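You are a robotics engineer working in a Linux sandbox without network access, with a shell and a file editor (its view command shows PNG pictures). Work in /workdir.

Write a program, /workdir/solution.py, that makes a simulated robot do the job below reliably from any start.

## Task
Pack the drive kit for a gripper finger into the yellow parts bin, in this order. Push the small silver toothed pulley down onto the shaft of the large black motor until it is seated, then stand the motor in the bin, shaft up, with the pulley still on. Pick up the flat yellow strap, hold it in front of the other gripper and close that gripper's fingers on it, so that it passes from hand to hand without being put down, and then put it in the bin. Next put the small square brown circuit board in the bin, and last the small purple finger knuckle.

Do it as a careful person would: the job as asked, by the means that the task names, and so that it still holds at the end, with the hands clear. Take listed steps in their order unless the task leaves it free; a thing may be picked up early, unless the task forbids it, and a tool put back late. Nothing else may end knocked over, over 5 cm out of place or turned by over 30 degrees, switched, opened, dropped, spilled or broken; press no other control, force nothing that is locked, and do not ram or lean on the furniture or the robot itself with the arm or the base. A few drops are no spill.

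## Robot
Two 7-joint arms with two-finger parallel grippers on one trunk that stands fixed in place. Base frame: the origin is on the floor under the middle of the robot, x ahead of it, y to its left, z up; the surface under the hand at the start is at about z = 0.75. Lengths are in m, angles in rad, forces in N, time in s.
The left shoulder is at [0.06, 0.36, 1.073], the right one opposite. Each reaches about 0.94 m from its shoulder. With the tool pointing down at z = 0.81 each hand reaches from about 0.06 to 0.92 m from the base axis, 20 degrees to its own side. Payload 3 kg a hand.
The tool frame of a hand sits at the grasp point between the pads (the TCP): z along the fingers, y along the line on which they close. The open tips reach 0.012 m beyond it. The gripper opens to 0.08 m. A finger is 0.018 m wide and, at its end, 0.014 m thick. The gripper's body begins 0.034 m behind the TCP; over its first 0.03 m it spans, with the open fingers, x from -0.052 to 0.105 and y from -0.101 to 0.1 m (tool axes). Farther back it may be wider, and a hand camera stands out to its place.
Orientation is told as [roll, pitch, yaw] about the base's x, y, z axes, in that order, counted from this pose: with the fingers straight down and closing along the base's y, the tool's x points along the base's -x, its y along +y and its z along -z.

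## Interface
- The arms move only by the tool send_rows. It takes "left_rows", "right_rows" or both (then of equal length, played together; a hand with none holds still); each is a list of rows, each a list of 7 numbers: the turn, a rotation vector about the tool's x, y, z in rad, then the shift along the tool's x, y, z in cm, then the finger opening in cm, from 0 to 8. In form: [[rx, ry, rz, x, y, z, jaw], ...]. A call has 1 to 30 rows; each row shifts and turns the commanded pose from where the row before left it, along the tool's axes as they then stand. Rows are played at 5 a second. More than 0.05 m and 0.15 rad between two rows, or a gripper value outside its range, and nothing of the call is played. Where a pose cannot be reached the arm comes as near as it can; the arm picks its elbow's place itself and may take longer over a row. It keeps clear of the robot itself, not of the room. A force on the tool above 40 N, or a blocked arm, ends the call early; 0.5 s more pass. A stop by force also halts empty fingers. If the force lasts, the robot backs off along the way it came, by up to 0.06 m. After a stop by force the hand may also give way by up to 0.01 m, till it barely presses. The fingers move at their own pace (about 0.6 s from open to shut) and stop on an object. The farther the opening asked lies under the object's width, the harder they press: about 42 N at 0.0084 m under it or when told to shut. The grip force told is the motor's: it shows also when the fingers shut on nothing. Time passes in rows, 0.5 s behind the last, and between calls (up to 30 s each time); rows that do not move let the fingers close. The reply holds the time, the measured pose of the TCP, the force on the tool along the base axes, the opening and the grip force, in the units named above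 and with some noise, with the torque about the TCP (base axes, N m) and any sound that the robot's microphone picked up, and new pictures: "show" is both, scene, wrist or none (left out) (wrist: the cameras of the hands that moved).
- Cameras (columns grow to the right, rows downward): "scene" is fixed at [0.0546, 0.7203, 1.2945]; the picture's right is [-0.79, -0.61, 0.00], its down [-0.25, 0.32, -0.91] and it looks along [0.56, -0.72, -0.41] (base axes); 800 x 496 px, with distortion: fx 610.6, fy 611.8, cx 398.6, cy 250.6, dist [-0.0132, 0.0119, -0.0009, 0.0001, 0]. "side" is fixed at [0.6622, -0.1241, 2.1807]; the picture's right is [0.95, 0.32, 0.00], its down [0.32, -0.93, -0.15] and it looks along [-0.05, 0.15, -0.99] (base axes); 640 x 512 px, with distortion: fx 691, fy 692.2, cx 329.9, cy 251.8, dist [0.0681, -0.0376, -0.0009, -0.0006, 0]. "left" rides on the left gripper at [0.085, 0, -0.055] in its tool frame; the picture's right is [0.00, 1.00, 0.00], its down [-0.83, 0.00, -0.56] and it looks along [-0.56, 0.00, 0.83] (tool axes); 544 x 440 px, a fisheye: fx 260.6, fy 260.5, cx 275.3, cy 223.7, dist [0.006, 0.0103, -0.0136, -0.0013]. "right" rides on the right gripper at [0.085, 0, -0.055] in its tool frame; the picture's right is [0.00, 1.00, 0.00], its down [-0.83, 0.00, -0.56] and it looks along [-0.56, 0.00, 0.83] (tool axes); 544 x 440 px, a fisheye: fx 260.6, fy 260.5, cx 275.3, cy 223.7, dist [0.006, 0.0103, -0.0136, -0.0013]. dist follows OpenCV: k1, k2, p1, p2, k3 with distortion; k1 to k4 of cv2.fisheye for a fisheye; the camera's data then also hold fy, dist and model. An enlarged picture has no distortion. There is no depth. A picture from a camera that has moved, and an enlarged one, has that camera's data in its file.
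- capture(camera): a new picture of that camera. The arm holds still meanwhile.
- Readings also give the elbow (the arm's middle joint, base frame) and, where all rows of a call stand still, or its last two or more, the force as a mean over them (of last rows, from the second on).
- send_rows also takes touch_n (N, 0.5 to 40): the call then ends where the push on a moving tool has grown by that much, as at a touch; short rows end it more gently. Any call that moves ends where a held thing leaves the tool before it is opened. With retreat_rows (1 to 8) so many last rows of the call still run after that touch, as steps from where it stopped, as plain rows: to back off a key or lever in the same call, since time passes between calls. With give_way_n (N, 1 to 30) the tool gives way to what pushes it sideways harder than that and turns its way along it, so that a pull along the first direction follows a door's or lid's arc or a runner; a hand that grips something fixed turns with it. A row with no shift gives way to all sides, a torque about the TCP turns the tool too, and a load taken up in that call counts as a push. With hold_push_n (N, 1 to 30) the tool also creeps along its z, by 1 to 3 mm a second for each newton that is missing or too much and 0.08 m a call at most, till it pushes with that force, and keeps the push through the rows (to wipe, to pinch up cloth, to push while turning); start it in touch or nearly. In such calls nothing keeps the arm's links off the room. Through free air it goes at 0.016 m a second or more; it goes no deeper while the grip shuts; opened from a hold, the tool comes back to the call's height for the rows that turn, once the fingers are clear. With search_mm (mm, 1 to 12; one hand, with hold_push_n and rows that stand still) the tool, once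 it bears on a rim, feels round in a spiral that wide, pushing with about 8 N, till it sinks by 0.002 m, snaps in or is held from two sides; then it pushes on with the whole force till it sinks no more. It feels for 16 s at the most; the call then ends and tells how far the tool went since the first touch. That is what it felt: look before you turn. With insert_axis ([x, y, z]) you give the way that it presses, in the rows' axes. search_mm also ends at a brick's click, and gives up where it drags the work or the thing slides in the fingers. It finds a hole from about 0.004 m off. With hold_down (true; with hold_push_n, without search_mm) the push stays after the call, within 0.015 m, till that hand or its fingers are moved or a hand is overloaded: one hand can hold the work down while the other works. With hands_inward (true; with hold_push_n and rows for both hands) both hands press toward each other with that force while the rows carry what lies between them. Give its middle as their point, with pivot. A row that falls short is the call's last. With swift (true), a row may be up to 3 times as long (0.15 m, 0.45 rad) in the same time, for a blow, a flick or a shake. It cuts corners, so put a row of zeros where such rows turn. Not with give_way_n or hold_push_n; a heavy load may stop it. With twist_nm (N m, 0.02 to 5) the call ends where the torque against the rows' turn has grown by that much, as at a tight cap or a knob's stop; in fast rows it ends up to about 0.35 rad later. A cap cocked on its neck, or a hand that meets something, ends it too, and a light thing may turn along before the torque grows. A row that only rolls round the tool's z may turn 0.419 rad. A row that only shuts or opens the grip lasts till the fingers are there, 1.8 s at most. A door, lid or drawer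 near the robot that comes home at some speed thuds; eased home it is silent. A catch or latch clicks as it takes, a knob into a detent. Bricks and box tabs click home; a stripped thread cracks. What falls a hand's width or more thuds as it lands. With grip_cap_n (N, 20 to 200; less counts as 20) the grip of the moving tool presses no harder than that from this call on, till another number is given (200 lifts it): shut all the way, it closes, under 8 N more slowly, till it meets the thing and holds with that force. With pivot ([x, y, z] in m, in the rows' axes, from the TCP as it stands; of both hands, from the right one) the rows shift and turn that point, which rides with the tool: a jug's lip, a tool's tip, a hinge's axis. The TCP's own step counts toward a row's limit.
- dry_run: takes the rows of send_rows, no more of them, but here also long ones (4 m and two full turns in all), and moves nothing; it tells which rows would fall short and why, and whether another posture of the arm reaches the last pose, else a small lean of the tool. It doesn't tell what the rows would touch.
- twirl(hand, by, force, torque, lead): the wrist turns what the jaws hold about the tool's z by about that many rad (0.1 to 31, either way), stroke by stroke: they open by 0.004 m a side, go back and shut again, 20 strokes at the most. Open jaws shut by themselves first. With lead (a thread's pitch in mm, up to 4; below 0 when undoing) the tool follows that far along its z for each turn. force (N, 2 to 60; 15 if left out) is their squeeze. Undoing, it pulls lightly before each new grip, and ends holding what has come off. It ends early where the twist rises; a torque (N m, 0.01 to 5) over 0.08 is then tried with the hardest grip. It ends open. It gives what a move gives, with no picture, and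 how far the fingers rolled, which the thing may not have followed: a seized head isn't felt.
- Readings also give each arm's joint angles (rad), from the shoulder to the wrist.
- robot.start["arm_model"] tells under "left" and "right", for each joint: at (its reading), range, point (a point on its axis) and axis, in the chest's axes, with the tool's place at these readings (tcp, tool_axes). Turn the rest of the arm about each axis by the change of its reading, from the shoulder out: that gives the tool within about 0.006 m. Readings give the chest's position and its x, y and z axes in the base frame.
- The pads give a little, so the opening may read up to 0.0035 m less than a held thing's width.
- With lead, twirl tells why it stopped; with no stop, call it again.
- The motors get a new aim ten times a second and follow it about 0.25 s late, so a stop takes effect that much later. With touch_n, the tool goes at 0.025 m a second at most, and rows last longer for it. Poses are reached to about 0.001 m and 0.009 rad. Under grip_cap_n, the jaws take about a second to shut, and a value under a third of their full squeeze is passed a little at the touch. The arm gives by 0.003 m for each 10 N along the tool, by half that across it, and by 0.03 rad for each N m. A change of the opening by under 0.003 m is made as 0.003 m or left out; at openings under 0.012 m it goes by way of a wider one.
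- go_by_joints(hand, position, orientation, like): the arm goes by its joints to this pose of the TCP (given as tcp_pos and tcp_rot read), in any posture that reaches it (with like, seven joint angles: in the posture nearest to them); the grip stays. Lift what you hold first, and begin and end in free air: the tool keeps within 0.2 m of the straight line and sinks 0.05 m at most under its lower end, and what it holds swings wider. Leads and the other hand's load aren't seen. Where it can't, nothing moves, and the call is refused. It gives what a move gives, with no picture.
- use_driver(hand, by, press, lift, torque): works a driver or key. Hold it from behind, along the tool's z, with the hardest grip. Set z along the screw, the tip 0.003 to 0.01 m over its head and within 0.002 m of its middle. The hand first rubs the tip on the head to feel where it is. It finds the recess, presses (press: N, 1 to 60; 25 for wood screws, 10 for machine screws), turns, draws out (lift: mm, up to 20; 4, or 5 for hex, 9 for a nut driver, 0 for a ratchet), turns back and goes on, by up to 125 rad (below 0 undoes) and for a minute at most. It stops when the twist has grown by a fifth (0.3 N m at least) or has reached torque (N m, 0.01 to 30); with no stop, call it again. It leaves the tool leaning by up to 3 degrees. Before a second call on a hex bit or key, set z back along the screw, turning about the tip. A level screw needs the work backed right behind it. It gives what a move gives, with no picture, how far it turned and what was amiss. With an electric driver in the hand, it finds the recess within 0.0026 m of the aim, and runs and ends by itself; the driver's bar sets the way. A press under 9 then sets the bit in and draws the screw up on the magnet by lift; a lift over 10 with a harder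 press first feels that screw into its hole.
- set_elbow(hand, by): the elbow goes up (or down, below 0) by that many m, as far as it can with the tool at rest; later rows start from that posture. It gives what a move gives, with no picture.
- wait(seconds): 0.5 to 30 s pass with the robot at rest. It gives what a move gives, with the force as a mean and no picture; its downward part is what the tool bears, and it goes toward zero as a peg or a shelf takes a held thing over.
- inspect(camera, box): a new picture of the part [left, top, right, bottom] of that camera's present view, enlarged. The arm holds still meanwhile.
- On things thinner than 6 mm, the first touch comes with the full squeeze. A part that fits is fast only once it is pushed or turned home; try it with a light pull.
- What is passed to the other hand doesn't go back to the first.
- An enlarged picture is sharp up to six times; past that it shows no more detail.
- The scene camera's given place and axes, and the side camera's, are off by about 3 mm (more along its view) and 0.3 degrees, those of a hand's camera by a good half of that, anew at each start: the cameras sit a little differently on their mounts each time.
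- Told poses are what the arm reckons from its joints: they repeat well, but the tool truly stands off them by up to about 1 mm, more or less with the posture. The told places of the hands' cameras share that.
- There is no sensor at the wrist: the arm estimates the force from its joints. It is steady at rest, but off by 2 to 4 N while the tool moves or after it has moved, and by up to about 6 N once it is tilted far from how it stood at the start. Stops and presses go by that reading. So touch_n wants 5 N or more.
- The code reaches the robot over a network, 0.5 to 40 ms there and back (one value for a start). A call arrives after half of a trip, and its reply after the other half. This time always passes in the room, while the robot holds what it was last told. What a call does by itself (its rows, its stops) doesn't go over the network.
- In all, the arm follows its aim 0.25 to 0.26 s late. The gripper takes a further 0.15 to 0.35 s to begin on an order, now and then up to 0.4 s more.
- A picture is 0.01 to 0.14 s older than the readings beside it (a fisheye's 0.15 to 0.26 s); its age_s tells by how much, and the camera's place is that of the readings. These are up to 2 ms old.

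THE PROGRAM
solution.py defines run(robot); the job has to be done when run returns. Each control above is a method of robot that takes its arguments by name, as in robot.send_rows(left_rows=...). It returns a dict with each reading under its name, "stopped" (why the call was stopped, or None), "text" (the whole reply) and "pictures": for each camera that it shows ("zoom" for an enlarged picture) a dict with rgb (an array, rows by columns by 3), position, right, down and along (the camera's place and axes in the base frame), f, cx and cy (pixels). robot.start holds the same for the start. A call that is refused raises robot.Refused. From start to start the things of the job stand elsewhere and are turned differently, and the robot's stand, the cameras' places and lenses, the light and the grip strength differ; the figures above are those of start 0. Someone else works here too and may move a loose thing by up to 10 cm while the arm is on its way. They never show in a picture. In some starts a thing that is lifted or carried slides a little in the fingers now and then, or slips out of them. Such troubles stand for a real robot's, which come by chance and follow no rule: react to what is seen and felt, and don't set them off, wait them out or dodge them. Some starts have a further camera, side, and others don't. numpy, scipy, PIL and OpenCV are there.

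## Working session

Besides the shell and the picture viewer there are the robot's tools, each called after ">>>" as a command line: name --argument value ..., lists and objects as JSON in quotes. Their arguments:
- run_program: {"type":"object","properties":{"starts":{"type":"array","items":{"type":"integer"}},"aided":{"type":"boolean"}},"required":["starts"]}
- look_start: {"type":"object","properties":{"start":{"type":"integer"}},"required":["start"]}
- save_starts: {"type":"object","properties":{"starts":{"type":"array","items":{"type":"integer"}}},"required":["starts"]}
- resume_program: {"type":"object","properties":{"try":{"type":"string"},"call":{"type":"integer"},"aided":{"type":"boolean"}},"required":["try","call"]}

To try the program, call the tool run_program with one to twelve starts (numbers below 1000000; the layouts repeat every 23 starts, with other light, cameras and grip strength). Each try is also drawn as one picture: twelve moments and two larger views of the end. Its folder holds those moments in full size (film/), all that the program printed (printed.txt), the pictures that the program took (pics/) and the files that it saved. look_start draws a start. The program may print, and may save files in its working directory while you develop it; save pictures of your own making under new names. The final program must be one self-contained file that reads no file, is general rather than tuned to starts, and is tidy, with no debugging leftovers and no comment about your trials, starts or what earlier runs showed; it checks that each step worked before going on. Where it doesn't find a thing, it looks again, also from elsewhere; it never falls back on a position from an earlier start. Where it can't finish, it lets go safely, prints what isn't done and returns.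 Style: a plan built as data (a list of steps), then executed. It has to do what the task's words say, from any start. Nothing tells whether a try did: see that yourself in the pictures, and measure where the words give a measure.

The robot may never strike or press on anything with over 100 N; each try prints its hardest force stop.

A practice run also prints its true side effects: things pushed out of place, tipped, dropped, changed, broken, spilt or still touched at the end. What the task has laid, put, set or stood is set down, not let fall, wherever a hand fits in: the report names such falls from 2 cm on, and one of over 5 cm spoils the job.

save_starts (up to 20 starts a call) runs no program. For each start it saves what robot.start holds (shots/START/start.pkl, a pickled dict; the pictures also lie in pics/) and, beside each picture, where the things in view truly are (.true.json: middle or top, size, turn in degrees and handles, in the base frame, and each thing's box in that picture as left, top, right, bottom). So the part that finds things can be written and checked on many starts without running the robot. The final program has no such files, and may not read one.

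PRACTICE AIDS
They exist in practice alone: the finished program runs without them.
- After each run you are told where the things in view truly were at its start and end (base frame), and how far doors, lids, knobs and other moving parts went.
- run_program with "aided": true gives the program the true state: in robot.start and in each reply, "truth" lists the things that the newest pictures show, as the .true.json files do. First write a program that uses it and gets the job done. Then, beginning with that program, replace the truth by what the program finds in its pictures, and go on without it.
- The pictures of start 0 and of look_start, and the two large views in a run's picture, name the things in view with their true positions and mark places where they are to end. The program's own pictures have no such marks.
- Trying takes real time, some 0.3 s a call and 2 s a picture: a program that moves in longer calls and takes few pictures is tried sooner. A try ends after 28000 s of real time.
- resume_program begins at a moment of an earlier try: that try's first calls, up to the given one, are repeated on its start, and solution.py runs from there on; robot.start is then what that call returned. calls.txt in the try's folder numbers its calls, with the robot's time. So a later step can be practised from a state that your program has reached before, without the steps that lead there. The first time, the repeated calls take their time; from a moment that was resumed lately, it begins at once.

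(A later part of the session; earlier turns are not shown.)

```bash
cd /workdir; mkdir -p tools; cat > tools/summ.py <<'E'
import pickle,json,glob,sys,numpy as np
def truth(s):
    T={}
    for f in sorted(glob.glob(f'shots/{s}/pics/*.true.json')):
        for t in json.load(open(f))['things']: T.setdefault(t['name'],t)
    return T
if __name__=='__main__':
  names=set()
  for s in range(40):
    T=truth(s); names|=set(T)
    st=pickle.load(open(f'shots/{s}/start.pkl','rb'))
    def g(n):
        t=T.get(n)
        if not t: return '-'
        c=t['centre']; return f"{c[0]:.3f},{c[1]:+.3f},{c[2]:.3f}/{t.get('yaw',0):+4.0f}"
    print(s,'mot',g('large stepper motor'),'bin',g('parts bin'),'str',g('yellow motor strap'),'brd',g('brown prototype board'),'kn',g('small purple finger knuckle'),'tt',g('boom turntable')[:13],'head',g('camera head')[:19], list(st['pictures']).count('side'))
  print(names)
  for n in ['large stepper motor','parts bin','yellow motor strap','brown prototype board','small purple finger knuckle']:
    print(n,{tuple(truth(s)[n]['size']) for s in range(40) if n in truth(s)})
  for s in range(40):
    st=pickle.load(open(f'shots/{s}/start.pkl','rb'))
    print(s,st['left_tcp_pos'],st['left_tcp_rot'],st['right_tcp_pos'],st['right_tcp_rot'],st['chest position'],st['pictures']['scene']['position'],st['pictures']['scene']['f'],st['pictures']['left']['f'],st['pictures']['left']['rgb'].shape)
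E
python3 tools/summ.py
```

```text
0 mot 0.773,-0.031,0.775/+175 bin 0.687,+0.218,0.812/-155 str 0.627,-0.178,0.752/ +31 brd 0.719,-0.204,0.752/ +22 kn 0.514,+0.197,0.756/-119 tt 0.757,-0.299, head 0.843,-0.214,1.034/ 1
1 mot 0.466,-0.205,0.775/ +20 bin 0.732,+0.146,0.812/-118 str 0.596,-0.195,0.752/ +56 brd 0.712,-0.149,0.752/ +44 kn 0.720,+0.351,0.756/-163 tt 0.757,-0.299, head 0.843,-0.214,1.034/ 1
2 mot 0.551,-0.307,0.775/+141 bin 0.786,+0.012,0.812/-158 str 0.714,-0.262,0.752/+121 brd 0.528,-0.194,0.752/ -99 kn 0.793,+0.209,0.756/+103 tt 0.807,-0.399, head 0.893,-0.314,1.034/ 1
3 mot 0.702,-0.307,0.775/+105 bin 0.735,+0.159,0.812/  -9 str 0.666,-0.214,0.752/+143 brd 0.683,-0.037,0.752/  -1 kn 0.562,-0.010,0.756/+139 tt 0.757,-0.399, head 0.843,-0.313,1.034/ 1
4 mot 0.553,-0.136,0.775/-130 bin 0.645,+0.244,0.812/ +31 str 0.596,-0.025,0.752/  +8 brd 0.710,-0.117,0.752/-122 kn 0.442,+0.053,0.756/-135 tt - head 0.793,-0.263,1.034/ 1
5 mot 0.750,-0.036,0.775/-149 bin 0.732,+0.162,0.812/  -5 str 0.642,-0.237,0.752/-159 brd 0.562,+0.125,0.752/-171 kn 0.492,+0.444,0.756/-179 tt 0.757,-0.299, head 0.843,-0.214,1.034/ 1
6 mot 0.568,-0.266,0.775/-107 bin 0.728,+0.113,0.812/ -38 str 0.649,-0.250,0.752/-102 brd 0.730,-0.083,0.752/ -68 kn 0.679,+0.362,0.756/ +89 tt 0.757,-0.349, head 0.843,-0.264,1.034/ 1
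7 mot 0.598,-0.119,0.775/+106 bin 0.649,+0.220,0.812/ -84 str 0.480,-0.141,0.752/+145 brd 0.615,+0.011,0.752/-131 kn 0.576,+0.379,0.756/ +80 tt 0.707,-0.299, head 0.793,-0.213,1.034/ 1
8 mot 0.692,-0.221,0.775/+176 bin 0.706,+0.153,0.812/ -14 str 0.644,-0.159,0.752/+179 brd 0.571,-0.351,0.752/+163 kn 0.451,+0.240,0.756/ -29 tt 0.757,-0.349, head 0.843,-0.264,1.034/ 1
9 mot 0.531,-0.171,0.775/  +9 bin 0.772,+0.112,0.812/ -99 str 0.673,-0.245,0.752/  -3 brd 0.807,-0.097,0.752/-116 kn 0.457,+0.126,0.756/+100 tt 0.757,-0.399, head 0.843,-0.313,1.034/ 1
10 mot 0.682,-0.243,0.775/+166 bin 0.717,+0.092,0.812/ +69 str 0.685,-0.096,0.752/ +93 brd 0.529,-0.145,0.752/-163 kn 0.520,+0.072,0.756/+139 tt 0.707,-0.399, head 0.793,-0.313,1.034/ 1
11 mot 0.600,-0.206,0.775/  +3 bin 0.676,+0.311,0.812/+100 str 0.652,+0.113,0.752/+106 brd 0.401,+0.117,0.752/-132 kn 0.594,+0.111,0.756/-143 tt - head 0.793,-0.214,1.034/ 1
12 mot 0.511,-0.259,0.775/ -76 bin 0.691,+0.190,0.812/-150 str 0.578,-0.162,0.752/ +83 brd 0.449,+0.150,0.752/ +86 kn 0.522,+0.291,0.756/+154 tt - head 0.843,-0.264,1.034/ 1
13 mot 0.580,-0.007,0.775/+140 bin 0.649,+0.207,0.812/+163 str 0.517,-0.212,0.752/ -26 brd 0.661,-0.169,0.752/ -25 kn 0.409,+0.401,0.756/ -62 tt 0.707,-0.349, head 0.793,-0.263,1.034/ 1
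14 mot 0.643,-0.356,0.775/+136 bin 0.756,+0.159,0.812/ -92 str 0.613,-0.225,0.752/ -88 brd 0.464,-0.111,0.752/+116 kn 0.652,+0.015,0.756/+113 tt 0.757,-0.399, head 0.843,-0.313,1.034/ 1
15 mot 0.578,-0.156,0.775/ +91 bin 0.651,+0.060,0.812/ -19 str 0.470,-0.176,0.752/  -5 brd 0.537,-0.234,0.752/ -48 kn 0.571,+0.354,0.756/ +36 tt - head 0.793,-0.314,1.034/ 1
16 mot 0.618,-0.299,0.775/ +33 bin 0.683,+0.166,0.812/ +67 str 0.565,-0.166,0.752/+100 brd 0.547,-0.055,0.752/ -51 kn 0.445,-0.017,0.756/-125 tt - head 0.793,-0.313,1.034/ 1
17 mot 0.712,-0.081,0.775/ -48 bin 0.665,+0.126,0.812/  -2 str 0.595,-0.130,0.752/ +30 brd 0.510,-0.064,0.752/+166 kn 0.428,+0.037,0.756/ +15 tt 0.707,-0.299, head 0.793,-0.213,1.034/ 1
18 mot 0.413,-0.073,0.775/ +66 bin 0.657,+0.046,0.812/ -55 str 0.572,-0.170,0.752/-114 brd 0.596,-0.372,0.752/-127 kn 0.663,+0.294,0.756/+174 tt 0.707,-0.399, head 0.793,-0.313,1.034/ 1
19 mot 0.514,-0.274,0.775/ -96 bin 0.749,+0.189,0.812/ -90 str 0.680,-0.174,0.752/ +87 brd 0.752,-0.073,0.752/ +71 kn 0.703,-0.017,0.756/+170 tt 0.807,-0.399, head 0.893,-0.313,1.034/ 1
20 mot 0.514,-0.199,0.775/ -45 bin 0.704,+0.177,0.812/-137 str 0.574,-0.090,0.752/+158 brd 0.447,+0.013,0.752/ +75 kn 0.598,-0.003,0.756/-179 tt 0.757,-0.299, head 0.843,-0.213,1.034/ 1
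21 mot 0.582,-0.030,0.775/+171 bin 0.657,+0.176,0.812/ -72 str 0.649,-0.151,0.752/  -6 brd 0.500,-0.224,0.752/+137 kn 0.492,+0.374,0.756/ -48 tt 0.707,-0.349, head 0.793,-0.264,1.034/ 1
22 mot 0.613,+0.051,0.775/  +9 bin 0.745,+0.125,0.812/  +2 str 0.561,-0.230,0.752/-100 brd 0.454,+0.084,0.752/ +74 kn 0.398,+0.303,0.756/ -90 tt 0.707,-0.299, head 0.793,-0.213,1.034/ 1
23 mot 0.773,-0.031,0.775/+175 bin 0.687,+0.218,0.812/-155 str 0.627,-0.178,0.752/ +31 brd 0.719,-0.204,0.752/ +22 kn 0.514,+0.197,0.756/-119 tt 0.757,-0.299, head 0.843,-0.214,1.034/ 1
24 mot 0.466,-0.205,0.775/ +20 bin 0.732,+0.146,0.812/-118 str 0.596,-0.195,0.752/ +56 brd 0.712,-0.149,0.752/ +44 kn 0.720,+0.351,0.756/-163 tt 0.757,-0.299, head 0.843,-0.214,1.034/ 1
25 mot 0.551,-0.307,0.775/+141 bin 0.786,+0.012,0.812/-158 str 0.714,-0.262,0.752/+121 brd 0.528,-0.194,0.752/ -99 kn 0.793,+0.209,0.756/+103 tt 0.807,-0.399, head 0.893,-0.314,1.034/ 1
26 mot 0.702,-0.308,0.775/+105 bin 0.735,+0.159,0.812/  -9 str 0.666,-0.214,0.752/+143 brd 0.683,-0.037,0.752/  -1 kn 0.562,-0.010,0.756/+139 tt - head 0.843,-0.314,1.034/ 1
27 mot 0.553,-0.136,0.775/-130 bin 0.645,+0.244,0.812/ +31 str 0.596,-0.025,0.752/  +8 brd 0.710,-0.117,0.752/-122 kn 0.442,+0.053,0.756/-135 tt 0.707,-0.349, head 0.793,-0.264,1.034/ 1
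28 mot 0.750,-0.036,0.775/-149 bin 0.732,+0.162,0.812/  -5 str 0.642,-0.237,0.752/-159 brd 0.562,+0.125,0.752/-171 kn 0.492,+0.444,0.756/-179 tt 0.757,-0.299, head 0.843,-0.213,1.034/ 1
29 mot 0.568,-0.266,0.775/-107 bin 0.728,+0.113,0.812/ -38 str 0.649,-0.250,0.752/-102 brd 0.730,-0.083,0.752/ -68 kn 0.679,+0.362,0.756/ +89 tt 0.757,-0.349, head 0.843,-0.263,1.034/ 1
30 mot 0.598,-0.120,0.775/+106 bin 0.649,+0.220,0.812/ -84 str 0.480,-0.141,0.752/+145 brd 0.615,+0.011,0.752/-131 kn 0.576,+0.379,0.756/ +80 tt 0.707,-0.299, head 0.793,-0.214,1.034/ 1
31 mot 0.692,-0.221,0.775/+176 bin 0.706,+0.153,0.812/ -14 str 0.644,-0.159,0.752/+179 brd 0.571,-0.351,0.752/+163 kn 0.451,+0.240,0.756/ -29 tt 0.757,-0.349, head 0.843,-0.264,1.034/ 1
32 mot 0.531,-0.171,0.775/  +9 bin 0.772,+0.112,0.812/ -99 str 0.673,-0.245,0.752/  -3 brd 0.807,-0.097,0.752/-116 kn 0.457,+0.126,0.756/+100 tt - head 0.843,-0.313,1.034/ 1
33 mot 0.682,-0.243,0.775/+165 bin 0.717,+0.092,0.812/ +69 str 0.685,-0.096,0.752/ +93 brd 0.529,-0.145,0.752/-163 kn 0.520,+0.072,0.756/+139 tt - head 0.793,-0.314,1.034/ 1
34 mot 0.601,-0.206,0.775/  +3 bin 0.676,+0.311,0.812/+100 str 0.652,+0.113,0.752/+106 brd 0.401,+0.117,0.752/-132 kn 0.594,+0.111,0.756/-143 tt 0.707,-0.299, head 0.793,-0.213,1.034/ 1
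35 mot 0.511,-0.259,0.775/ -76 bin 0.691,+0.190,0.812/-150 str 0.578,-0.162,0.752/ +83 brd 0.449,+0.150,0.752/ +86 kn 0.522,+0.291,0.756/+154 tt 0.757,-0.349, head 0.843,-0.263,1.034/ 1
36 mot 0.580,-0.007,0.775/+140 bin 0.649,+0.207,0.812/+163 str 0.517,-0.212,0.752/ -26 brd 0.661,-0.169,0.752/ -25 kn 0.409,+0.401,0.756/ -62 tt - head 0.793,-0.263,1.034/ 1
37 mot 0.643,-0.356,0.775/+136 bin 0.756,+0.159,0.812/ -92 str 0.613,-0.225,0.752/ -88 brd 0.464,-0.111,0.752/+116 kn 0.652,+0.015,0.756/+113 tt 0.757,-0.399, head 0.843,-0.314,1.034/ 1
38 mot 0.578,-0.155,0.775/ +91 bin 0.651,+0.060,0.812/ -19 str 0.470,-0.176,0.752/  -5 brd 0.537,-0.234,0.752/ -48 kn 0.571,+0.354,0.756/ +36 tt 0.707,-0.399, head 0.793,-0.313,1.034/ 1
39 mot 0.618,-0.299,0.775/ +33 bin 0.683,+0.166,0.812/ +67 str 0.565,-0.166,0.752/+100 brd 0.547,-0.055,0.752/ -51 kn 0.445,-0.017,0.756/-125 tt 0.707,-0.399, head 0.793,-0.313,1.034/ 1
{'large stepper motor shaft', 'brown prototype board', 'boom servo wire', 'large stepper motor', 'boom forearm', 'small purple finger knuckle', 'camera head', 'camera head lead', 'boom upper link', 'spares bin', 'yellow motor strap', 'grey motor cable', 'press lever', 'boom video cable', 'bottle cap', 'boom signal wire', 'parts bin', 'lens focus ring', 'black cable clip', 'boom turntable'}
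large stepper motor {(0.066, 0.057, 0.051)}
parts bin {(0.15, 0.235, 0.125)}
yellow motor strap {(0.094, 0.018, 0.004)}
brown prototype board {(0.034, 0.04, 0.004)}
small purple finger knuckle {(0.032, 0.014, 0.012)}
0 [0.6586, 0.2306, 1.1648] [-0.001, 0.0, -0.003] [0.542, -0.2025, 1.1753] [0.0, 0.0, 0.0] [-0.0001, -0.0001, 1.073] [0.0546 0.7203 1.2945] 610.6 260.6 (440, 544, 3)
1 [0.5464, 0.1525, 1.1247] [0.0, 0.0, 0.0] [0.4912, -0.3007, 1.0908] [0.0, -0.002, 0.0] [-0.0, 0.0, 1.0732] [0.1687 0.7511 1.3147] 600.0 260.6 (440, 544, 3)
2 [0.5327, 0.1506, 1.1315] [0.0, 0.002, -0.002] [0.5071, -0.3352, 1.1452] [0.0, 0.0, 0.0] [-0.0, -0.0002, 1.073] [0.1474 0.6394 1.151 ] 654.4 260.6 (440, 544, 3)
3 [0.5856, 0.1431, 1.0979] [0.0, 0.0, 0.002] [0.5889, -0.3775, 1.1014] [0.0, 0.0, 0.0] [-0.0001, 0.0, 1.073] [-0.0552 -0.9653  1.4359] 654.4 260.6 (440, 544, 3)
4 [0.562, 0.2428, 1.1514] [0.0, 0.0, 0.002] [0.502, -0.166, 1.1036] [0.0, 0.0, 0.0] [-0.0001, -0.0, 1.0729] [ 1.2799 -0.168   1.185 ] 510.2 260.6 (440, 544, 3)
5 [0.5033, 0.2518, 1.1173] [0.0, 0.002, 0.0] [0.5288, -0.1729, 1.1679] [0.0, 0.0, 0.0] [-0.0002, 0.0, 1.0729] [ 0.458  -0.7348  1.3248] 499.0 260.6 (440, 544, 3)
6 [0.5585, 0.1476, 1.1472] [0.0, 0.0, 0.0] [0.4949, -0.2147, 1.0875] [0.0, 0.0, 0.0] [-0.0, 0.0002, 1.073] [ 0.3408 -0.7757  1.114 ] 542.5 260.6 (440, 544, 3)
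7 [0.6225, 0.2758, 1.1668] [-0.002, -0.002, 0.002] [0.6015, -0.2379, 1.1232] [0.0, 0.0, 0.002] [0.0, 0.0, 1.0729] [1.235  0.4919 1.2178] 560.0 260.6 (440, 544, 3)
8 [0.5649, 0.1543, 1.154] [0.0, 0.0, 0.0] [0.5611, -0.402, 1.1083] [0.0, 0.0, 0.0] [0.0001, 0.0002, 1.0731] [0.3552 0.7732 1.2712] 540.2 260.6 (440, 544, 3)
9 [0.6219, 0.1289, 1.1226] [0.0, 0.0, 0.002] [0.6224, -0.2839, 1.1581] [0.0, 0.0, 0.0] [-0.0001, -0.0001, 1.0731] [ 1.3757 -0.1844  1.1924] 499.3 260.6 (440, 544, 3)
10 [0.5518, 0.1975, 1.0889] [0.0, 0.0, 0.0] [0.485, -0.3154, 1.0921] [0.002, -0.002, 0.001] [0.0, -0.0, 1.0728] [0.2453 0.6375 1.2645] 638.7 260.6 (440, 544, 3)
11 [0.6124, 0.3357, 1.1255] [0.0, 0.0, 0.0] [0.5337, -0.1792, 1.1423] [-0.001, 0.0, 0.002] [0.0001, 0.0, 1.073] [1.3867 0.2529 1.0958] 531.3 260.6 (440, 544, 3)
12 [0.4797, 0.1993, 1.1944] [-0.002, 0.0, 0.002] [0.4662, -0.2188, 1.1918] [0.0, 0.0, 0.0] [0.0001, 0.0002, 1.073] [0.3022 0.7605 1.2828] 525.0 260.6 (440, 544, 3)
13 [0.4959, 0.1927, 1.1747] [0.0, -0.002, 0.0] [0.5305, -0.2274, 1.1406] [0.0, 0.0, 0.0] [-0.0, 0.0002, 1.073] [0.1529 0.8735 1.2258] 511.8 260.6 (440, 544, 3)
14 [0.5035, 0.1445, 1.1148] [0.0, -0.002, -0.002] [0.5553, -0.3549, 1.1273] [0.0, 0.0, 0.002] [-0.0, -0.0001, 1.0729] [1.4185 0.0695 1.2323] 534.6 260.6 (440, 544, 3)
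15 [0.6096, 0.2363, 1.1431] [0.0, -0.001, 0.0] [0.5412, -0.3143, 1.178] [0.0, 0.0, 0.0] [-0.0, 0.0, 1.0729] [ 0.0974 -0.6909  1.1213] 564.0 260.6 (440, 544, 3)
16 [0.6361, 0.1848, 1.1228] [-0.002, 0.002, 0.002] [0.475, -0.2931, 1.1109] [0.0, 0.0, 0.0] [0.0, 0.0001, 1.073] [ 1.3018 -0.2683  1.1178] 523.4 260.6 (440, 544, 3)
17 [0.5233, 0.2131, 1.1062] [0.0, -0.002, 0.002] [0.6036, -0.3363, 1.1569] [0.0, 0.0, 0.0] [0.0002, 0.0, 1.073] [ 0.293  -0.8301  1.1967] 654.4 260.6 (440, 544, 3)
18 [0.5635, 0.1823, 1.1607] [0.0, 0.0, 0.0] [0.5822, -0.3847, 1.1102] [0.0, 0.002, 0.0] [0.0, 0.0001, 1.0728] [0.1873 0.7919 1.1396] 587.3 260.6 (440, 544, 3)
19 [0.5693, 0.1159, 1.0887] [0.0, 0.0, 0.0] [0.5843, -0.3287, 1.1146] [0.0, 0.002, 0.0] [-0.0001, 0.0002, 1.073] [1.6859 0.338  1.2021] 654.4 260.6 (440, 544, 3)
20 [0.6234, 0.1707, 1.1049] [0.0, 0.0, 0.0] [0.5567, -0.3548, 1.101] [0.0, 0.0, 0.0] [0.0, 0.0, 1.0728] [0.1568 0.6574 1.2977] 576.7 260.6 (440, 544, 3)
21 [0.5239, 0.2066, 1.194] [0.0, -0.002, 0.0] [0.5779, -0.2901, 1.1001] [0.0, 0.002, 0.0] [-0.0, 0.0, 1.073] [1.3268 0.2223 1.2324] 551.5 260.6 (440, 544, 3)
22 [0.484, 0.2921, 1.1715] [0.0, 0.0, 0.002] [0.5602, -0.1534, 1.1608] [0.0, 0.002, 0.0] [-0.0001, -0.0001, 1.073] [ 0.2489 -0.7971  1.1713] 610.9 260.6 (440, 544, 3)
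23 [0.4716, 0.2131, 1.1824] [0.0, 0.0, 0.0] [0.6105, -0.2816, 1.0923] [0.0, 0.0, 0.0] [-0.0, 0.0001, 1.073] [0.02   0.6753 1.2212] 588.7 260.6 (440, 544, 3)
24 [0.5253, 0.1496, 1.1786] [0.002, 0.002, 0.0] [0.5762, -0.308, 1.1039] [0.0, 0.0, 0.0] [0.0, 0.0001, 1.073] [1.7088 0.1187 1.3579] 654.4 260.6 (440, 544, 3)
25 [0.5805, 0.166, 1.1863] [0.0, 0.0, 0.002] [0.5778, -0.3518, 1.1237] [0.0, 0.002, 0.0] [-0.0, -0.0, 1.073] [0.7459 0.7117 1.3157] 519.0 260.6 (440, 544, 3)
26 [0.5791, 0.182, 1.1844] [0.0, 0.0, 0.0] [0.4579, -0.2976, 1.1901] [0.0, 0.0, 0.002] [0.0, -0.0001, 1.0731] [0.9599 0.6488 1.3113] 482.6 260.6 (440, 544, 3)
27 [0.6531, 0.22, 1.1366] [0.0, -0.002, 0.002] [0.5382, -0.253, 1.1006] [0.0, 0.0, 0.0] [0.0, 0.0001, 1.0731] [ 1.2345 -0.2831  1.152 ] 554.2 260.6 (440, 544, 3)
28 [0.5541, 0.314, 1.1151] [0.0, 0.0, -0.002] [0.6176, -0.1715, 1.1279] [0.0, 0.0, 0.0] [0.0001, -0.0, 1.073] [ 0.1809 -0.7178  1.1553] 623.9 260.6 (440, 544, 3)
29 [0.6542, 0.2286, 1.132] [0.002, 0.002, 0.002] [0.5577, -0.3557, 1.1239] [-0.001, 0.0, 0.002] [0.0, 0.0, 1.0731] [-0.1325 -0.8807  1.4181] 654.4 260.6 (440, 544, 3)
30 [0.5621, 0.2058, 1.1915] [0.0, -0.002, 0.0] [0.6321, -0.2542, 1.195] [0.0, 0.0, 0.0] [0.0001, 0.0, 1.0729] [1.2184 0.5505 1.1885] 564.7 260.6 (440, 544, 3)
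31 [0.5397, 0.1387, 1.1144] [0.002, 0.002, 0.0] [0.6135, -0.2845, 1.1635] [0.0, 0.0, 0.0] [0.0001, -0.0001, 1.0731] [1.0318 0.6267 1.2132] 529.8 260.6 (440, 544, 3)
32 [0.5145, 0.1289, 1.1078] [0.0, 0.0, 0.002] [0.4843, -0.2233, 1.122] [0.0, 0.0, 0.0] [-0.0001, 0.0, 1.0731] [1.2121 0.4115 1.3168] 548.2 260.6 (440, 544, 3)
33 [0.6515, 0.1645, 1.1818] [0.0, -0.002, 0.0] [0.463, -0.2521, 1.1841] [0.0, 0.0, -0.002] [0.0, -0.0001, 1.0732] [ 1.3444 -0.2197  1.097 ] 498.7 260.6 (440, 544, 3)
34 [0.4812, 0.195, 1.1336] [0.0, 0.0, 0.002] [0.6308, -0.258, 1.1298] [0.0, 0.0, 0.0] [-0.0, 0.0001, 1.073] [1.2553 0.4937 1.2473] 539.7 260.6 (440, 544, 3)
35 [0.4904, 0.2397, 1.1608] [0.0, 0.0, 0.0] [0.6187, -0.2495, 1.1938] [0.0, 0.0, 0.002] [-0.0, -0.0001, 1.0732] [0.1763 0.7476 1.1707] 523.7 260.6 (440, 544, 3)
36 [0.5515, 0.3055, 1.1063] [0.0, 0.0, 0.002] [0.5692, -0.1959, 1.1031] [0.0, 0.0, 0.002] [-0.0, 0.0002, 1.0731] [1.2211 0.4008 1.2712] 579.0 260.6 (440, 544, 3)
37 [0.5043, 0.1347, 1.1456] [0.0, 0.0, 0.0] [0.5305, -0.3691, 1.1722] [0.0, 0.0, 0.0] [0.0001, -0.0, 1.0729] [1.37   0.1693 1.2911] 526.7 260.6 (440, 544, 3)
38 [0.6555, 0.2033, 1.1794] [0.0, 0.0, 0.001] [0.6073, -0.3324, 1.1371] [0.0, 0.0, 0.0] [0.0002, -0.0001, 1.0731] [ 0.2899 -0.795   1.1261] 569.5 260.6 (440, 544, 3)
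39 [0.5386, 0.1446, 1.158] [0.0, 0.0, 0.0] [0.4812, -0.3147, 1.0861] [0.0, 0.0, 0.0] [0.0001, 0.0002, 1.0729] [ 1.3146 -0.1921  1.1504] 510.5 260.6 (440, 544, 3)
```

```bash
cd /workdir; mkdir -p v; cat > tools/mont.py <<'E'
import sys,cv2,numpy as np
def mont(ims,cols,w=None):
    h=max(i.shape[0] for i in ims); W=max(i.shape[1] for i in ims)
    rows=(len(ims)+cols-1)//cols
    o=np.zeros((rows*h,cols*W,3),np.uint8)
    for k,i in enumerate(ims):
        if i.ndim==2: i=cv2.cvtColor(i,cv2.COLOR_GRAY2BGR)
        o[k//cols*h:k//cols*h+i.shape[0],k%cols*W:k%cols*W+i.shape[1]]=i
    if w: o=cv2.resize(o,(w,int(o.shape[0]*w/o.shape[1])),interpolation=cv2.INTER_AREA)
    return o
if __name__=='__main__':
    out,cols,w=sys.argv[1],int(sys.argv[2]),int(sys.argv[3])
    ims=[]
    for f in sys.argv[4:]:
        i=cv2.imread(f); cv2.putText(i,f[-32:],(3,14),0,0.5,(0,0,255),1); ims.append(i)
    cv2.imwrite(out,mont(ims,cols,w or None))
E
python3 tools/mont.py v/a.png 3 0 shots/{1,2,3,4,5,6}/pics/000_side.png; python3 tools/mont.py v/b.png 3 0 shots/{1,2,3,4,5,6}/pics/000_right.png
```

```text
(no output)
```

View /workdir/v/a.png

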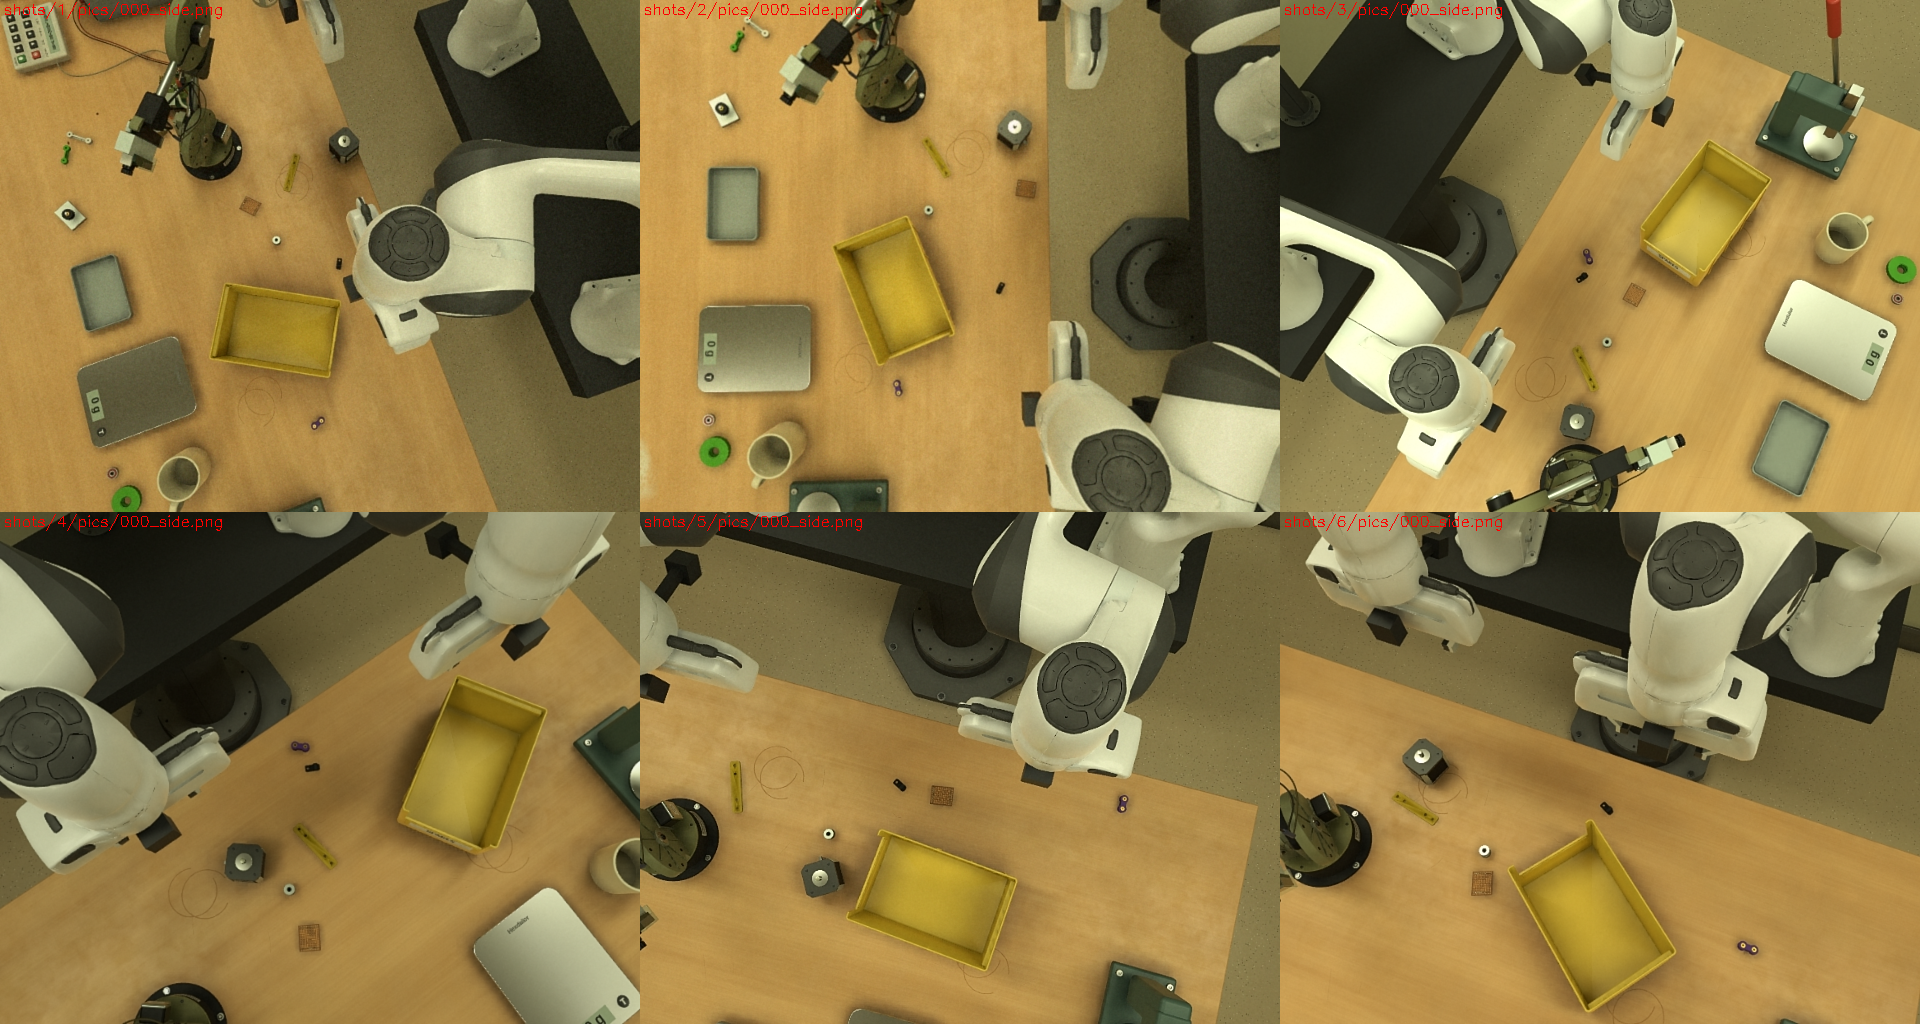

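View /workdir/v/b.png

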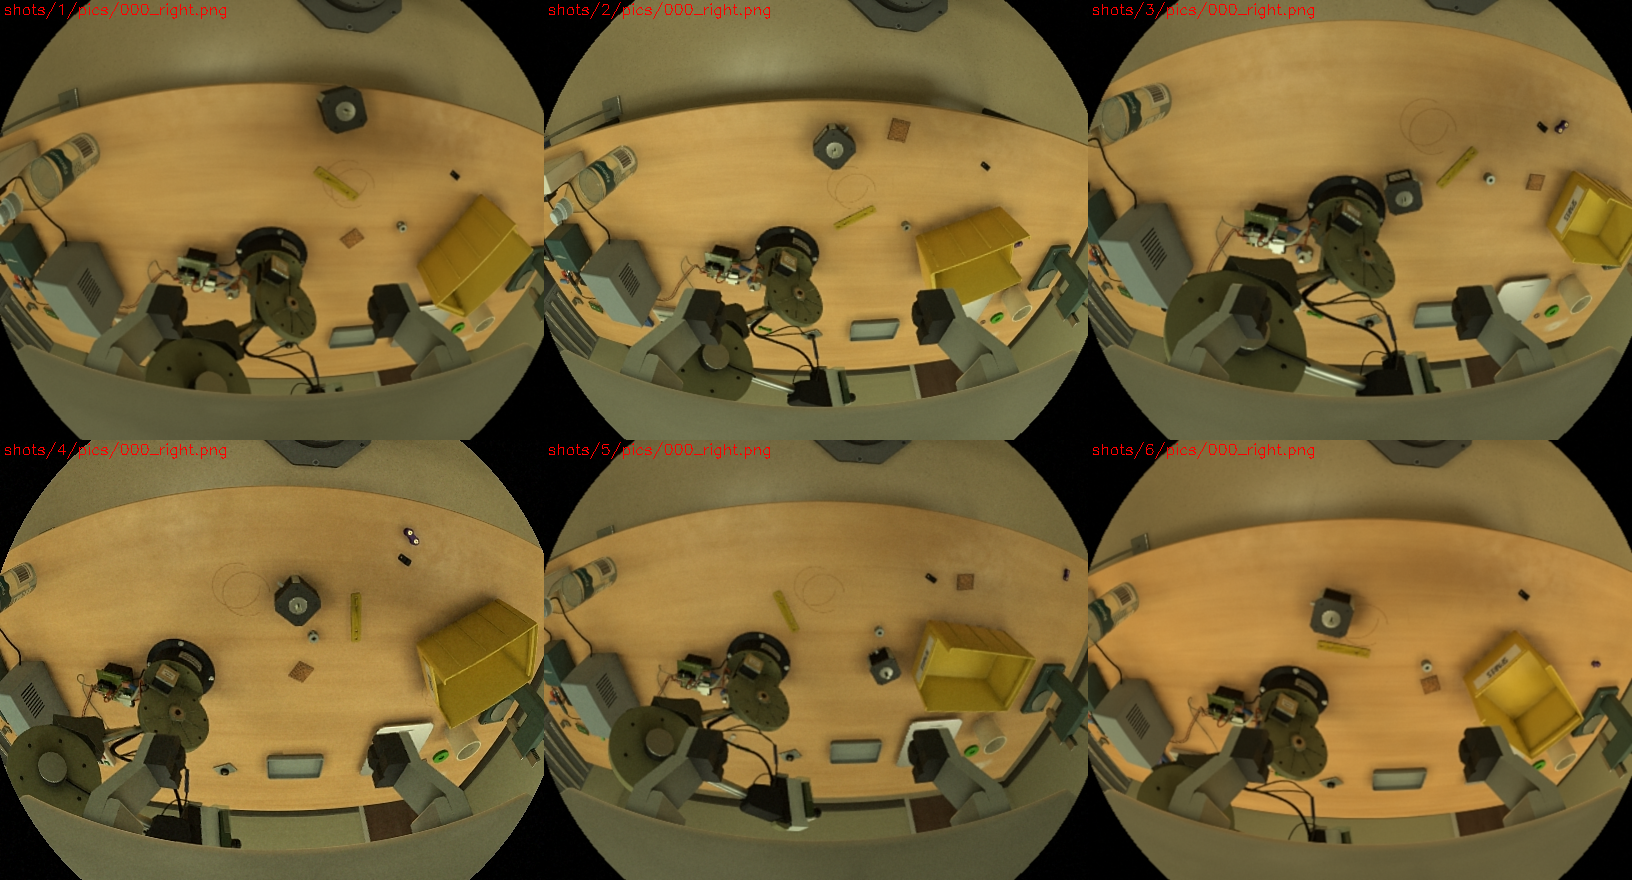

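```bash
cd /workdir; cat > tools/explib.py <<'E'
import numpy as np, cv2, os, sys, pickle, time
from scipy.spatial.transform import Rotation as Rot
R0=np.diag([-1.,1,-1])
def rpy2R(r): return Rot.from_euler('xyz',r).as_matrix()@R0
def R2rpy(R): return Rot.from_matrix(R@R0).as_euler('xyz')
def down(yaw,pitch=0,roll=0): return Rot.from_euler('z',yaw).as_matrix()@Rot.from_euler('y',pitch).as_matrix()@Rot.from_euler('x',roll).as_matrix()@R0
class X:
    def __init__(s,robot):
        s.r=robot; s.last=robot.start; s.jaw={h:robot.start[h+'_grip_width'] for h in('left','right')}; s.n=0; s.log=[]
    def pose(s,h): return np.array(s.last[h+'_tcp_pos']),rpy2R(s.last[h+'_tcp_rot'])
    def rows(s,h,p,R,step=0.04,astep=0.13,jaw=None):
        p0,Ra=s.pose(h); p=np.array(p,float)
        rv=Rot.from_matrix(Ra.T@R).as_rotvec()
        n=int(max(1,np.ceil(np.linalg.norm(p-p0)/step),np.ceil(np.linalg.norm(rv)/astep)))
        if jaw is not None: s.jaw[h]=jaw
        out=[];Rc=Ra
        for i in range(n):
            d=Rc.T@(p-p0)/n
            out.append([*map(float,rv/n),*map(float,d*100),float(s.jaw[h]*100)])
            Rc=Rc@Rot.from_rotvec(rv/n).as_matrix()
        return out
    def go(s,h,p,R,step=0.04,astep=0.13,jaw=None,**kw):
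        rows=s.rows(h,p,R,step,astep,jaw)
        for i in range(0,len(rows),30):
            s.last=s.r.send_rows(**{h+'_rows':rows[i:i+30]},**kw)
            if s.last['stopped']: print('STOP',s.last['stopped']); break
        q,Q=s.pose(h)
        print(h,'t',s.last['time_s'],'err',np.round((q-p)*1000,1),np.round(Rot.from_matrix(Q@R.T).as_rotvec(),3),'F',s.last[h+'_force'],'w',s.last[h+'_grip_width'],'q',s.last[h+'_joint angles'])
        return s.last
    def keep(s,rep,tag):
        s.log.append((tag,rep)); pickle.dump(s.log,open('log.pkl','wb'))
        return rep
    def cap(s,cam,tag=''):
        rep=s.r.capture(camera=cam); return s.keep(rep,tag)
    def zoom(s,cam,box,tag=''):
        rep=s.r.inspect(camera=cam,box=[int(b) for b in box]); return s.keep(rep,tag)
def project(pic,P):
    P=np.asarray(P,float); d=P-pic['position']
    x,y,z=d@pic['right'],d@pic['down'],d@pic['along']
    k=pic.get('dist'); m=pic.get('model')
    if m=='fisheye':
        r=np.hypot(x,y); th=np.arctan2(r,z); t2=th*th
        s=th*(1+t2*(k[0]+t2*(k[1]+t2*(k[2]+t2*k[3]))))/np.maximum(r,1e-12); u,v=x*s,y*s
    else:
        u,v=x/z,y/z
        if m=='radial':
            r2=u*u+v*v; g=1+r2*(k[0]+r2*(k[1]+r2*k[4]))
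            u,v=u*g+2*k[2]*u*v+k[3]*(r2+2*u*u),v*g+k[2]*(r2+2*v*v)+2*k[3]*u*v
    return np.stack([pic['cx']+pic['f']*u,pic['cy']+pic.get('fy',pic['f'])*v],-1)
E
cat > tools/e1.py <<'E'
def run(robot):
    print(os.getcwd(), os.listdir('.'), sys.version, os.path.exists('/workdir/tools'))
    print([t['name'] for t in robot.start['truth']])
    x=X(robot)
    T={t['name']:t for t in robot.start['truth']}
    t0=time.time()
    x.go('left',[0.5,0.35,1.1],down(0))
    def look(h,P,tag,hh=0.08,yaw=0):
        P=np.array(P)
        x.go(h,[P[0]+0.0,P[1],0.75+hh],down(yaw))
        rep=x.cap(h,tag); pic=rep['pictures'][h]
        u,v=project(pic,P)
        rep=x.zoom(h,[u-50,v-50,u+50,v+50],tag+'z')
        print(rep['text']); print({k:(v.shape if k=='rgb' else v) for k,v in rep['pictures']['zoom'].items()})
    x.go('right',[0.553,-0.136,0.95],down(0))
    look('right',[0.553,-0.136,0.80],'motor',0.11)
    look('right',[0.62,-0.10,0.76],'pulley',0.09)
    look('right',[0.596,-0.025,0.752],'strap',0.09)
    look('right',[0.68,-0.117,0.752],'board',0.09)
    x.go('right',[0.55,-0.05,0.9],down(0))
    look('right',[0.442,0.053,0.756],'kn',0.07)
    x.go('right',[0.5,-0.2,1.0],down(0))
    x.go('left',[0.645,0.244,1.0],down(0))
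    x.cap('left','bin'); x.cap('right','bin'); x.cap('scene');x.cap('side')
    print(time.time()-t0)
E
cat tools/explib.py tools/e1.py > solution.py
```

```text
(no output)
```

>>> run_program --starts '[4]' --aided true

```text
start 4: the program ran to its end; ended at 14 s after 24 calls; force stops 0; side effects: none; picture: runs/003_start4/film.png
truly, at the start (base frame, m): large stepper motor shaft middle [0.556, -0.133, 0.809], turned to -0.0 degrees (shut 0.0, open 360.0); large stepper motor middle [0.553, -0.136, 0.775], turned -130.0 degrees; spares bin top [0.645, 0.244, 0.754], turned 31.0 degrees; yellow motor strap middle [0.596, -0.025, 0.752], turned 8.0 degrees; parts bin middle [0.645, 0.244, 0.812], turned 31.0 degrees; brown prototype board middle [0.71, -0.117, 0.752], turned -122.0 degrees; small purple finger knuckle middle [0.442, 0.053, 0.756], turned -135.0 degrees; boom signal wire middle [0.685, -0.333, 0.98]; boom servo wire middle [0.697, -0.338, 0.966]; boom forearm middle [0.667, -0.408, 1.056], turned to 0.0 degrees (shut 0.0, open 25.0); camera head middle [0.793, -0.263, 1.034], turned to 0.0 degrees (shut 0.0, open 40.0); boom video cable middle [0.731, -0.344, 0.98]; camera head lead middle [0.776, -0.312, 1.01]; lens focus ring middle [0.822, -0.227, 1.041], turned to 0.0 degrees (shut 0.0, open 120.0); boom upper link middle [0.662, -0.439, 0.987], turned to -0.0 degrees (shut 0.0, open 20.0); press lever middle [0.766, 0.53, 1.031], turned to -0.0 degrees (shut 0.0, open 125.0)
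truly, at the end (base frame, m): large stepper motor shaft middle [0.556, -0.133, 0.809], turned to -0.0 degrees (shut 0.0, open 360.0); large stepper motor middle [0.553, -0.136, 0.775], turned -130.0 degrees; spares bin top [0.645, 0.244, 0.754], turned 31.0 degrees; yellow motor strap middle [0.596, -0.025, 0.752], turned 8.0 degrees; parts bin middle [0.645, 0.244, 0.812], turned 31.0 degrees; brown prototype board middle [0.71, -0.117, 0.752], turned -122.0 degrees; small purple finger knuckle middle [0.442, 0.053, 0.756], turned -135.0 degrees; boom signal wire middle [0.685, -0.333, 0.98]; boom servo wire middle [0.697, -0.338, 0.966]; boom forearm middle [0.667, -0.408, 1.056], turned to 0.0 degrees (shut 0.0, open 25.0); boom video cable middle [0.731, -0.344, 0.98]; boom upper link middle [0.662, -0.439, 0.987], turned to -0.0 degrees (shut 0.0, open 20.0); toothed pulley middle [0.63, -0.1, 0.758], turned 90.0 degrees; boom turntable middle [0.707, -0.349, 0.852], turned to -0.0 degrees (shut 0.0, open 20.0); camera head lead middle [0.776, -0.312, 1.01]; camera head middle [0.793, -0.263, 1.034], turned to 0.0 degrees (shut 0.0, open 40.0)
truly, parts that move: large stepper motor shaft turns from 0 (shut) to 360 (open) degrees: -0 at the start, -0 to -0 on the way, -0 at the end; boom forearm turns from 0 (shut) to 25 (open) degrees: 0 at the start, 0 to 0 on the way, 0 at the end; camera head turns from 0 (shut) to 40 (open) degrees: 0 at the start, 0 to 0 on the way, 0 at the end; lens focus ring turns from 0 (shut) to 120 (open) degrees: 0 at the start, 0 to 0 on the way, 0 at the end; boom upper link turns from 0 (shut) to 20 (open) degrees: -0 at the start, -0 to -0 on the way, -0 at the end; press lever turns from 0 (shut) to 125 (open) degrees: -0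 at the start, -0 to -0 on the way, -0 at the end; boom turntable turns from 0 (shut) to 20 (open) degrees: -0 at the start, -0 to -0 on the way, -0 at the end; press ram slides from 0 (shut) to 34 (open) mm: 0 at the start, 0 to 0 on the way, 0 at the end
; it has an f, cx and cy of its own
{'position': array([ 0.4674, -0.1352,  0.9144]), 'right': array([ 7.e-04,  1.e+00, -3.e-04]), 'down': array([ 8.262e-01, -4.000e-04,  5.635e-01]), 'along': array([ 5.635e-01, -6.000e-04, -8.262e-01]), 'f': 1376.1, 'cx': 279.1, 'cy': 209.1, 'age_s': 0.256, 'rgb': (544, 544, 3)}
right t 5.0 err [ 0.9 -0.4  0.4] [-0.002  0.004  0.002] F [0.2, 0.8, 0.0] w 0.0799 q [0.323, 0.539, 0.113, 1.951, -0.096, 0.66, 0.496]
5.28 times; it has an f, cx and cy of its own
{'position': array([ 0.5355, -0.0989,  0.8958]), 'right': array([-5.0e-04,  1.0e+00, -2.2e-03]), 'down': array([0.8273, 0.0017, 0.5618]), 'along': array([ 0.5618, -0.0015, -0.8273]), 'f': 1376.1, 'cx': 279.1, 'cy': 331.4, 'age_s': 0.229, 'rgb': (544, 544, 3)}
right t 6.0 err [-0.4 -0.3 -0.2] [-0.003 -0.007 -0.003] F [1.1, -0.3, 0.1] w 0.0799 q [0.443, 0.571, 0.122, 1.902, -0.119, 0.672, 0.642]
5.26 times; it has an f, cx and cy of its own
{'position': array([ 0.5094, -0.0235,  0.8942]), 'right': array([ 0.0053,  1.    , -0.0043]), 'down': array([ 0.8216, -0.002 ,  0.57  ]), 'along': array([ 0.57  , -0.0066, -0.8216]), 'f': 1370.9, 'cx': 279.4, 'cy': 358.7, 'age_s': 0.236, 'rgb': (544, 544, 3)}
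right t 7.3 err [ 0.3  0.7 -0.2] [ 0.003  0.003 -0.   ] F [-0.2, 1.1, 0.3] w 0.0799 q [0.281, 0.658, 0.103, 1.74, -0.086, 0.75, 0.426]
5.26 times; it has an f, cx and cy of its own
{'position': array([ 0.5947, -0.1149,  0.8952]), 'right': array([0.0013, 1.    , 0.0025]), 'down': array([ 0.8278, -0.0025,  0.5611]), 'along': array([ 0.5611,  0.0013, -0.8278]), 'f': 1370.9, 'cx': 295.8, 'cy': 359.1, 'age_s': 0.252, 'rgb': (544, 544, 3)}
right t 8.7 err [-1.1 -0.5 -0.1] [ 0.003 -0.007 -0.002] F [1.8, -0.1, 1.5] w 0.0799 q [0.408, 0.326, 0.159, 2.119, -0.079, 0.695, 0.62]
right t 10.2 err [ 0.1  0.  -0.2] [-0.005  0.003  0.002] F [0.0, 0.3, 1.0] w 0.0799 q [0.634, 0.466, 0.182, 2.161, -0.162, 0.532, 0.934]
5.29 times; it has an f, cx and cy of its own
{'position': array([0.3568, 0.0542, 0.875 ]), 'right': array([-0.0013,  1.    , -0.0058]), 'down': array([0.8282, 0.0043, 0.5604]), 'along': array([ 0.5604, -0.004 , -0.8282]), 'f': 1379.6, 'cx': 279.1, 'cy': 236.5, 'age_s': 0.235, 'rgb': (544, 544, 3)}
right t 12.3 err [-0.2 -0.9 -0.8] [ 0.007 -0.002  0.004] F [0.1, 2.2, -1.1] w 0.0799 q [0.288, -0.145, 0.056, 2.436, 0.019, 0.846, 0.326]
left t 14.0 err [-0.8 -1.3  0.5] [0.002 0.002 0.002] F [-0.7, 0.5, -0.3] w 0.0799 q [0.12, 0.216, 0.082, 1.976, -0.023, 0.953, 0.215]
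16.174373149871826
```

```bash
cd /workdir; ls -R runs/003_start4 | head -60; head -c 2500 runs/003_start4/printed.txt; cat runs/003_start4/calls.txt | cut -c1-200 | head -8; python3 tools/mont.py v/a.png 4 0 $(ls runs/003_start4/pics/*.png | grep -v 000_ | head -12)
```

```text
runs/003_start4:
calls.txt
film
film.png
log.pkl
pics
printed.txt
solution.py

runs/003_start4/film:
00_0s.png
01_0s.png
02_5s.png
03_5s.png
04_5s.png
05_10s.png
06_10s.png
07_14s.png
08_14s.png
09_14s.png
10_14s.png
11_14s.png

runs/003_start4/pics:
000_left.json
000_left.png
000_right.json
000_right.png
000_scene.json
000_scene.png
000_side.json
000_side.png
004_right.json
004_right.png
005_zoom.json
005_zoom.png
008_right.json
008_right.png
009_zoom.json
009_zoom.png
011_right.json
011_right.png
012_zoom.json
012_zoom.png
014_right.json
014_right.png
015_zoom.json
015_zoom.png
019_right.json
019_right.png
020_zoom.json
020_zoom.png
023_left.json
023_left.png
024_right.json
024_right.png
025_scene.json
025_scene.png
026_side.json
026_side.png
/workdir/runs/003_start4 ['.link', 'solution.py', 'printed.txt', 'pics'] 3.13.15 (main, Aug  5 2026, 12:25:43) [GCC 15.3.0] True
['large stepper motor shaft', 'large stepper motor', 'spares bin', 'yellow motor strap', 'parts bin', 'brown prototype board', 'small purple finger knuckle', 'boom signal wire', 'boom servo wire', 'boom forearm', 'camera head', 'boom video cable', 'camera head lead', 'lens focus ring', 'boom upper link', 'press lever']
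left t 1.4 err [-0.3 -0.2 -0.2] [-0.002 -0.002 -0.   ] F [0.3, -0.5, 0.1] w 0.0799 q [0.038, -0.349, -0.016, 2.367, -0.003, 1.122, 0.026]
right t 2.9 err [-0.7 -0.1  0.2] [0.    0.002 0.   ] F [-0.4, -0.3, 0.6] w 0.0799 q [0.284, 0.141, 0.145, 2.227, -0.028, 0.777, 0.447]
right t 4.1 err [ 0.1 -0.2 -0.6] [0.    0.002 0.   ] F [-0.1, 1.4, -0.3] w 0.0799 q [0.293, 0.325, 0.127, 2.255, -0.075, 0.567, 0.476]
5.28 times; it has an f, cx and cy of its own
{'position': array([ 0.4674, -0.1352,  0.9144]), 'right': array([ 7.e-04,  1.e+00, -3.e-04]), 'down': array([ 8.262e-01, -4.000e-04,  5.635e-01]), 'along': array([ 5.635e-01, -6.000e-04, -8.262e-01]), 'f': 1376.1, 'cx': 279.1, 'cy': 209.1, 'age_s': 0.256, 'rgb': (544, 544, 3)}
right t 5.0 err [ 0.9 -0.4  0.4] [-0.002  0.004  0.002] F [0.2, 0.8, 0.0] w 0.0799 q [0.323, 0.539, 0.113, 1.951, -0.096, 0.66, 0.496]
5.28 times; it has an f, cx and cy of its own
{'position': array([ 0.5355, -0.0989,  0.8958]), 'right': array([-5.0e-04,  1.0e+00, -2.2e-03]), 'down': array([0.8273, 0.0017, 0.5618]), 'along': array([ 0.5618, -0.0015, -0.8273]), 'f': 1376.1, 'cx': 279.1, 'cy': 331.4, 'age_s': 0.229, 'rgb': (544, 544, 3)}
right t 6.0 err [-0.4 -0.3 -0.2] [-0.003 -0.007 -0.003] F [1.1, -0.3, 0.1] w 0.0799 q [0.443, 0.571, 0.122, 1.902, -0.119, 0.672, 0.642]
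5.26 times; it has an f, cx and cy of its own
{'position': array([ 0.5094, -0.0235,  0.8942]), 'right': array([ 0.0053,  1.    , -0.0043]), 'down': array([ 0.8216, -0.002 ,  0.57  ]), 'along': array([ 0.57  , -0.0066, -0.8216]), 'f': 1370.9, 'cx': 279.4, 'cy': 358.7, 'age_s': 0.236, 'rgb': (544, 544, 3)}
right t 7.3 err [ 0.3  0.7 -0.2] [ 0.003  0.003 -0.   ] F [-0.2, 1.1, 0.3] w 0.0799 q [0.281, 0.658, 0.103, 1.74, -0.086, 0.75, 0.426]
5.26 times; it has an f, cx and cy of its own
{'position': array([ 0.5947, -0.1149,  0.8952]), 'right': array([0.0013, 1.    , 0.0025]), 'down': array([ 0.8278, -0.0025,  0.5611]), 'along': array([ 0.5611,  0.0013, -0.8278]), 'f': 1370.9, 'cx': 295.8, 'cy': 359.1, 'age_s': 0.252, 'rgb': (544, 544, 1 1.4 s send_rows
2 2.9 s send_rows
3 4.1 s send_rows
4 4.1 s capture
5 4.1 s inspect
6 5.0 s send_rows
7 5.0 s capture
8 5.1 s inspect
```

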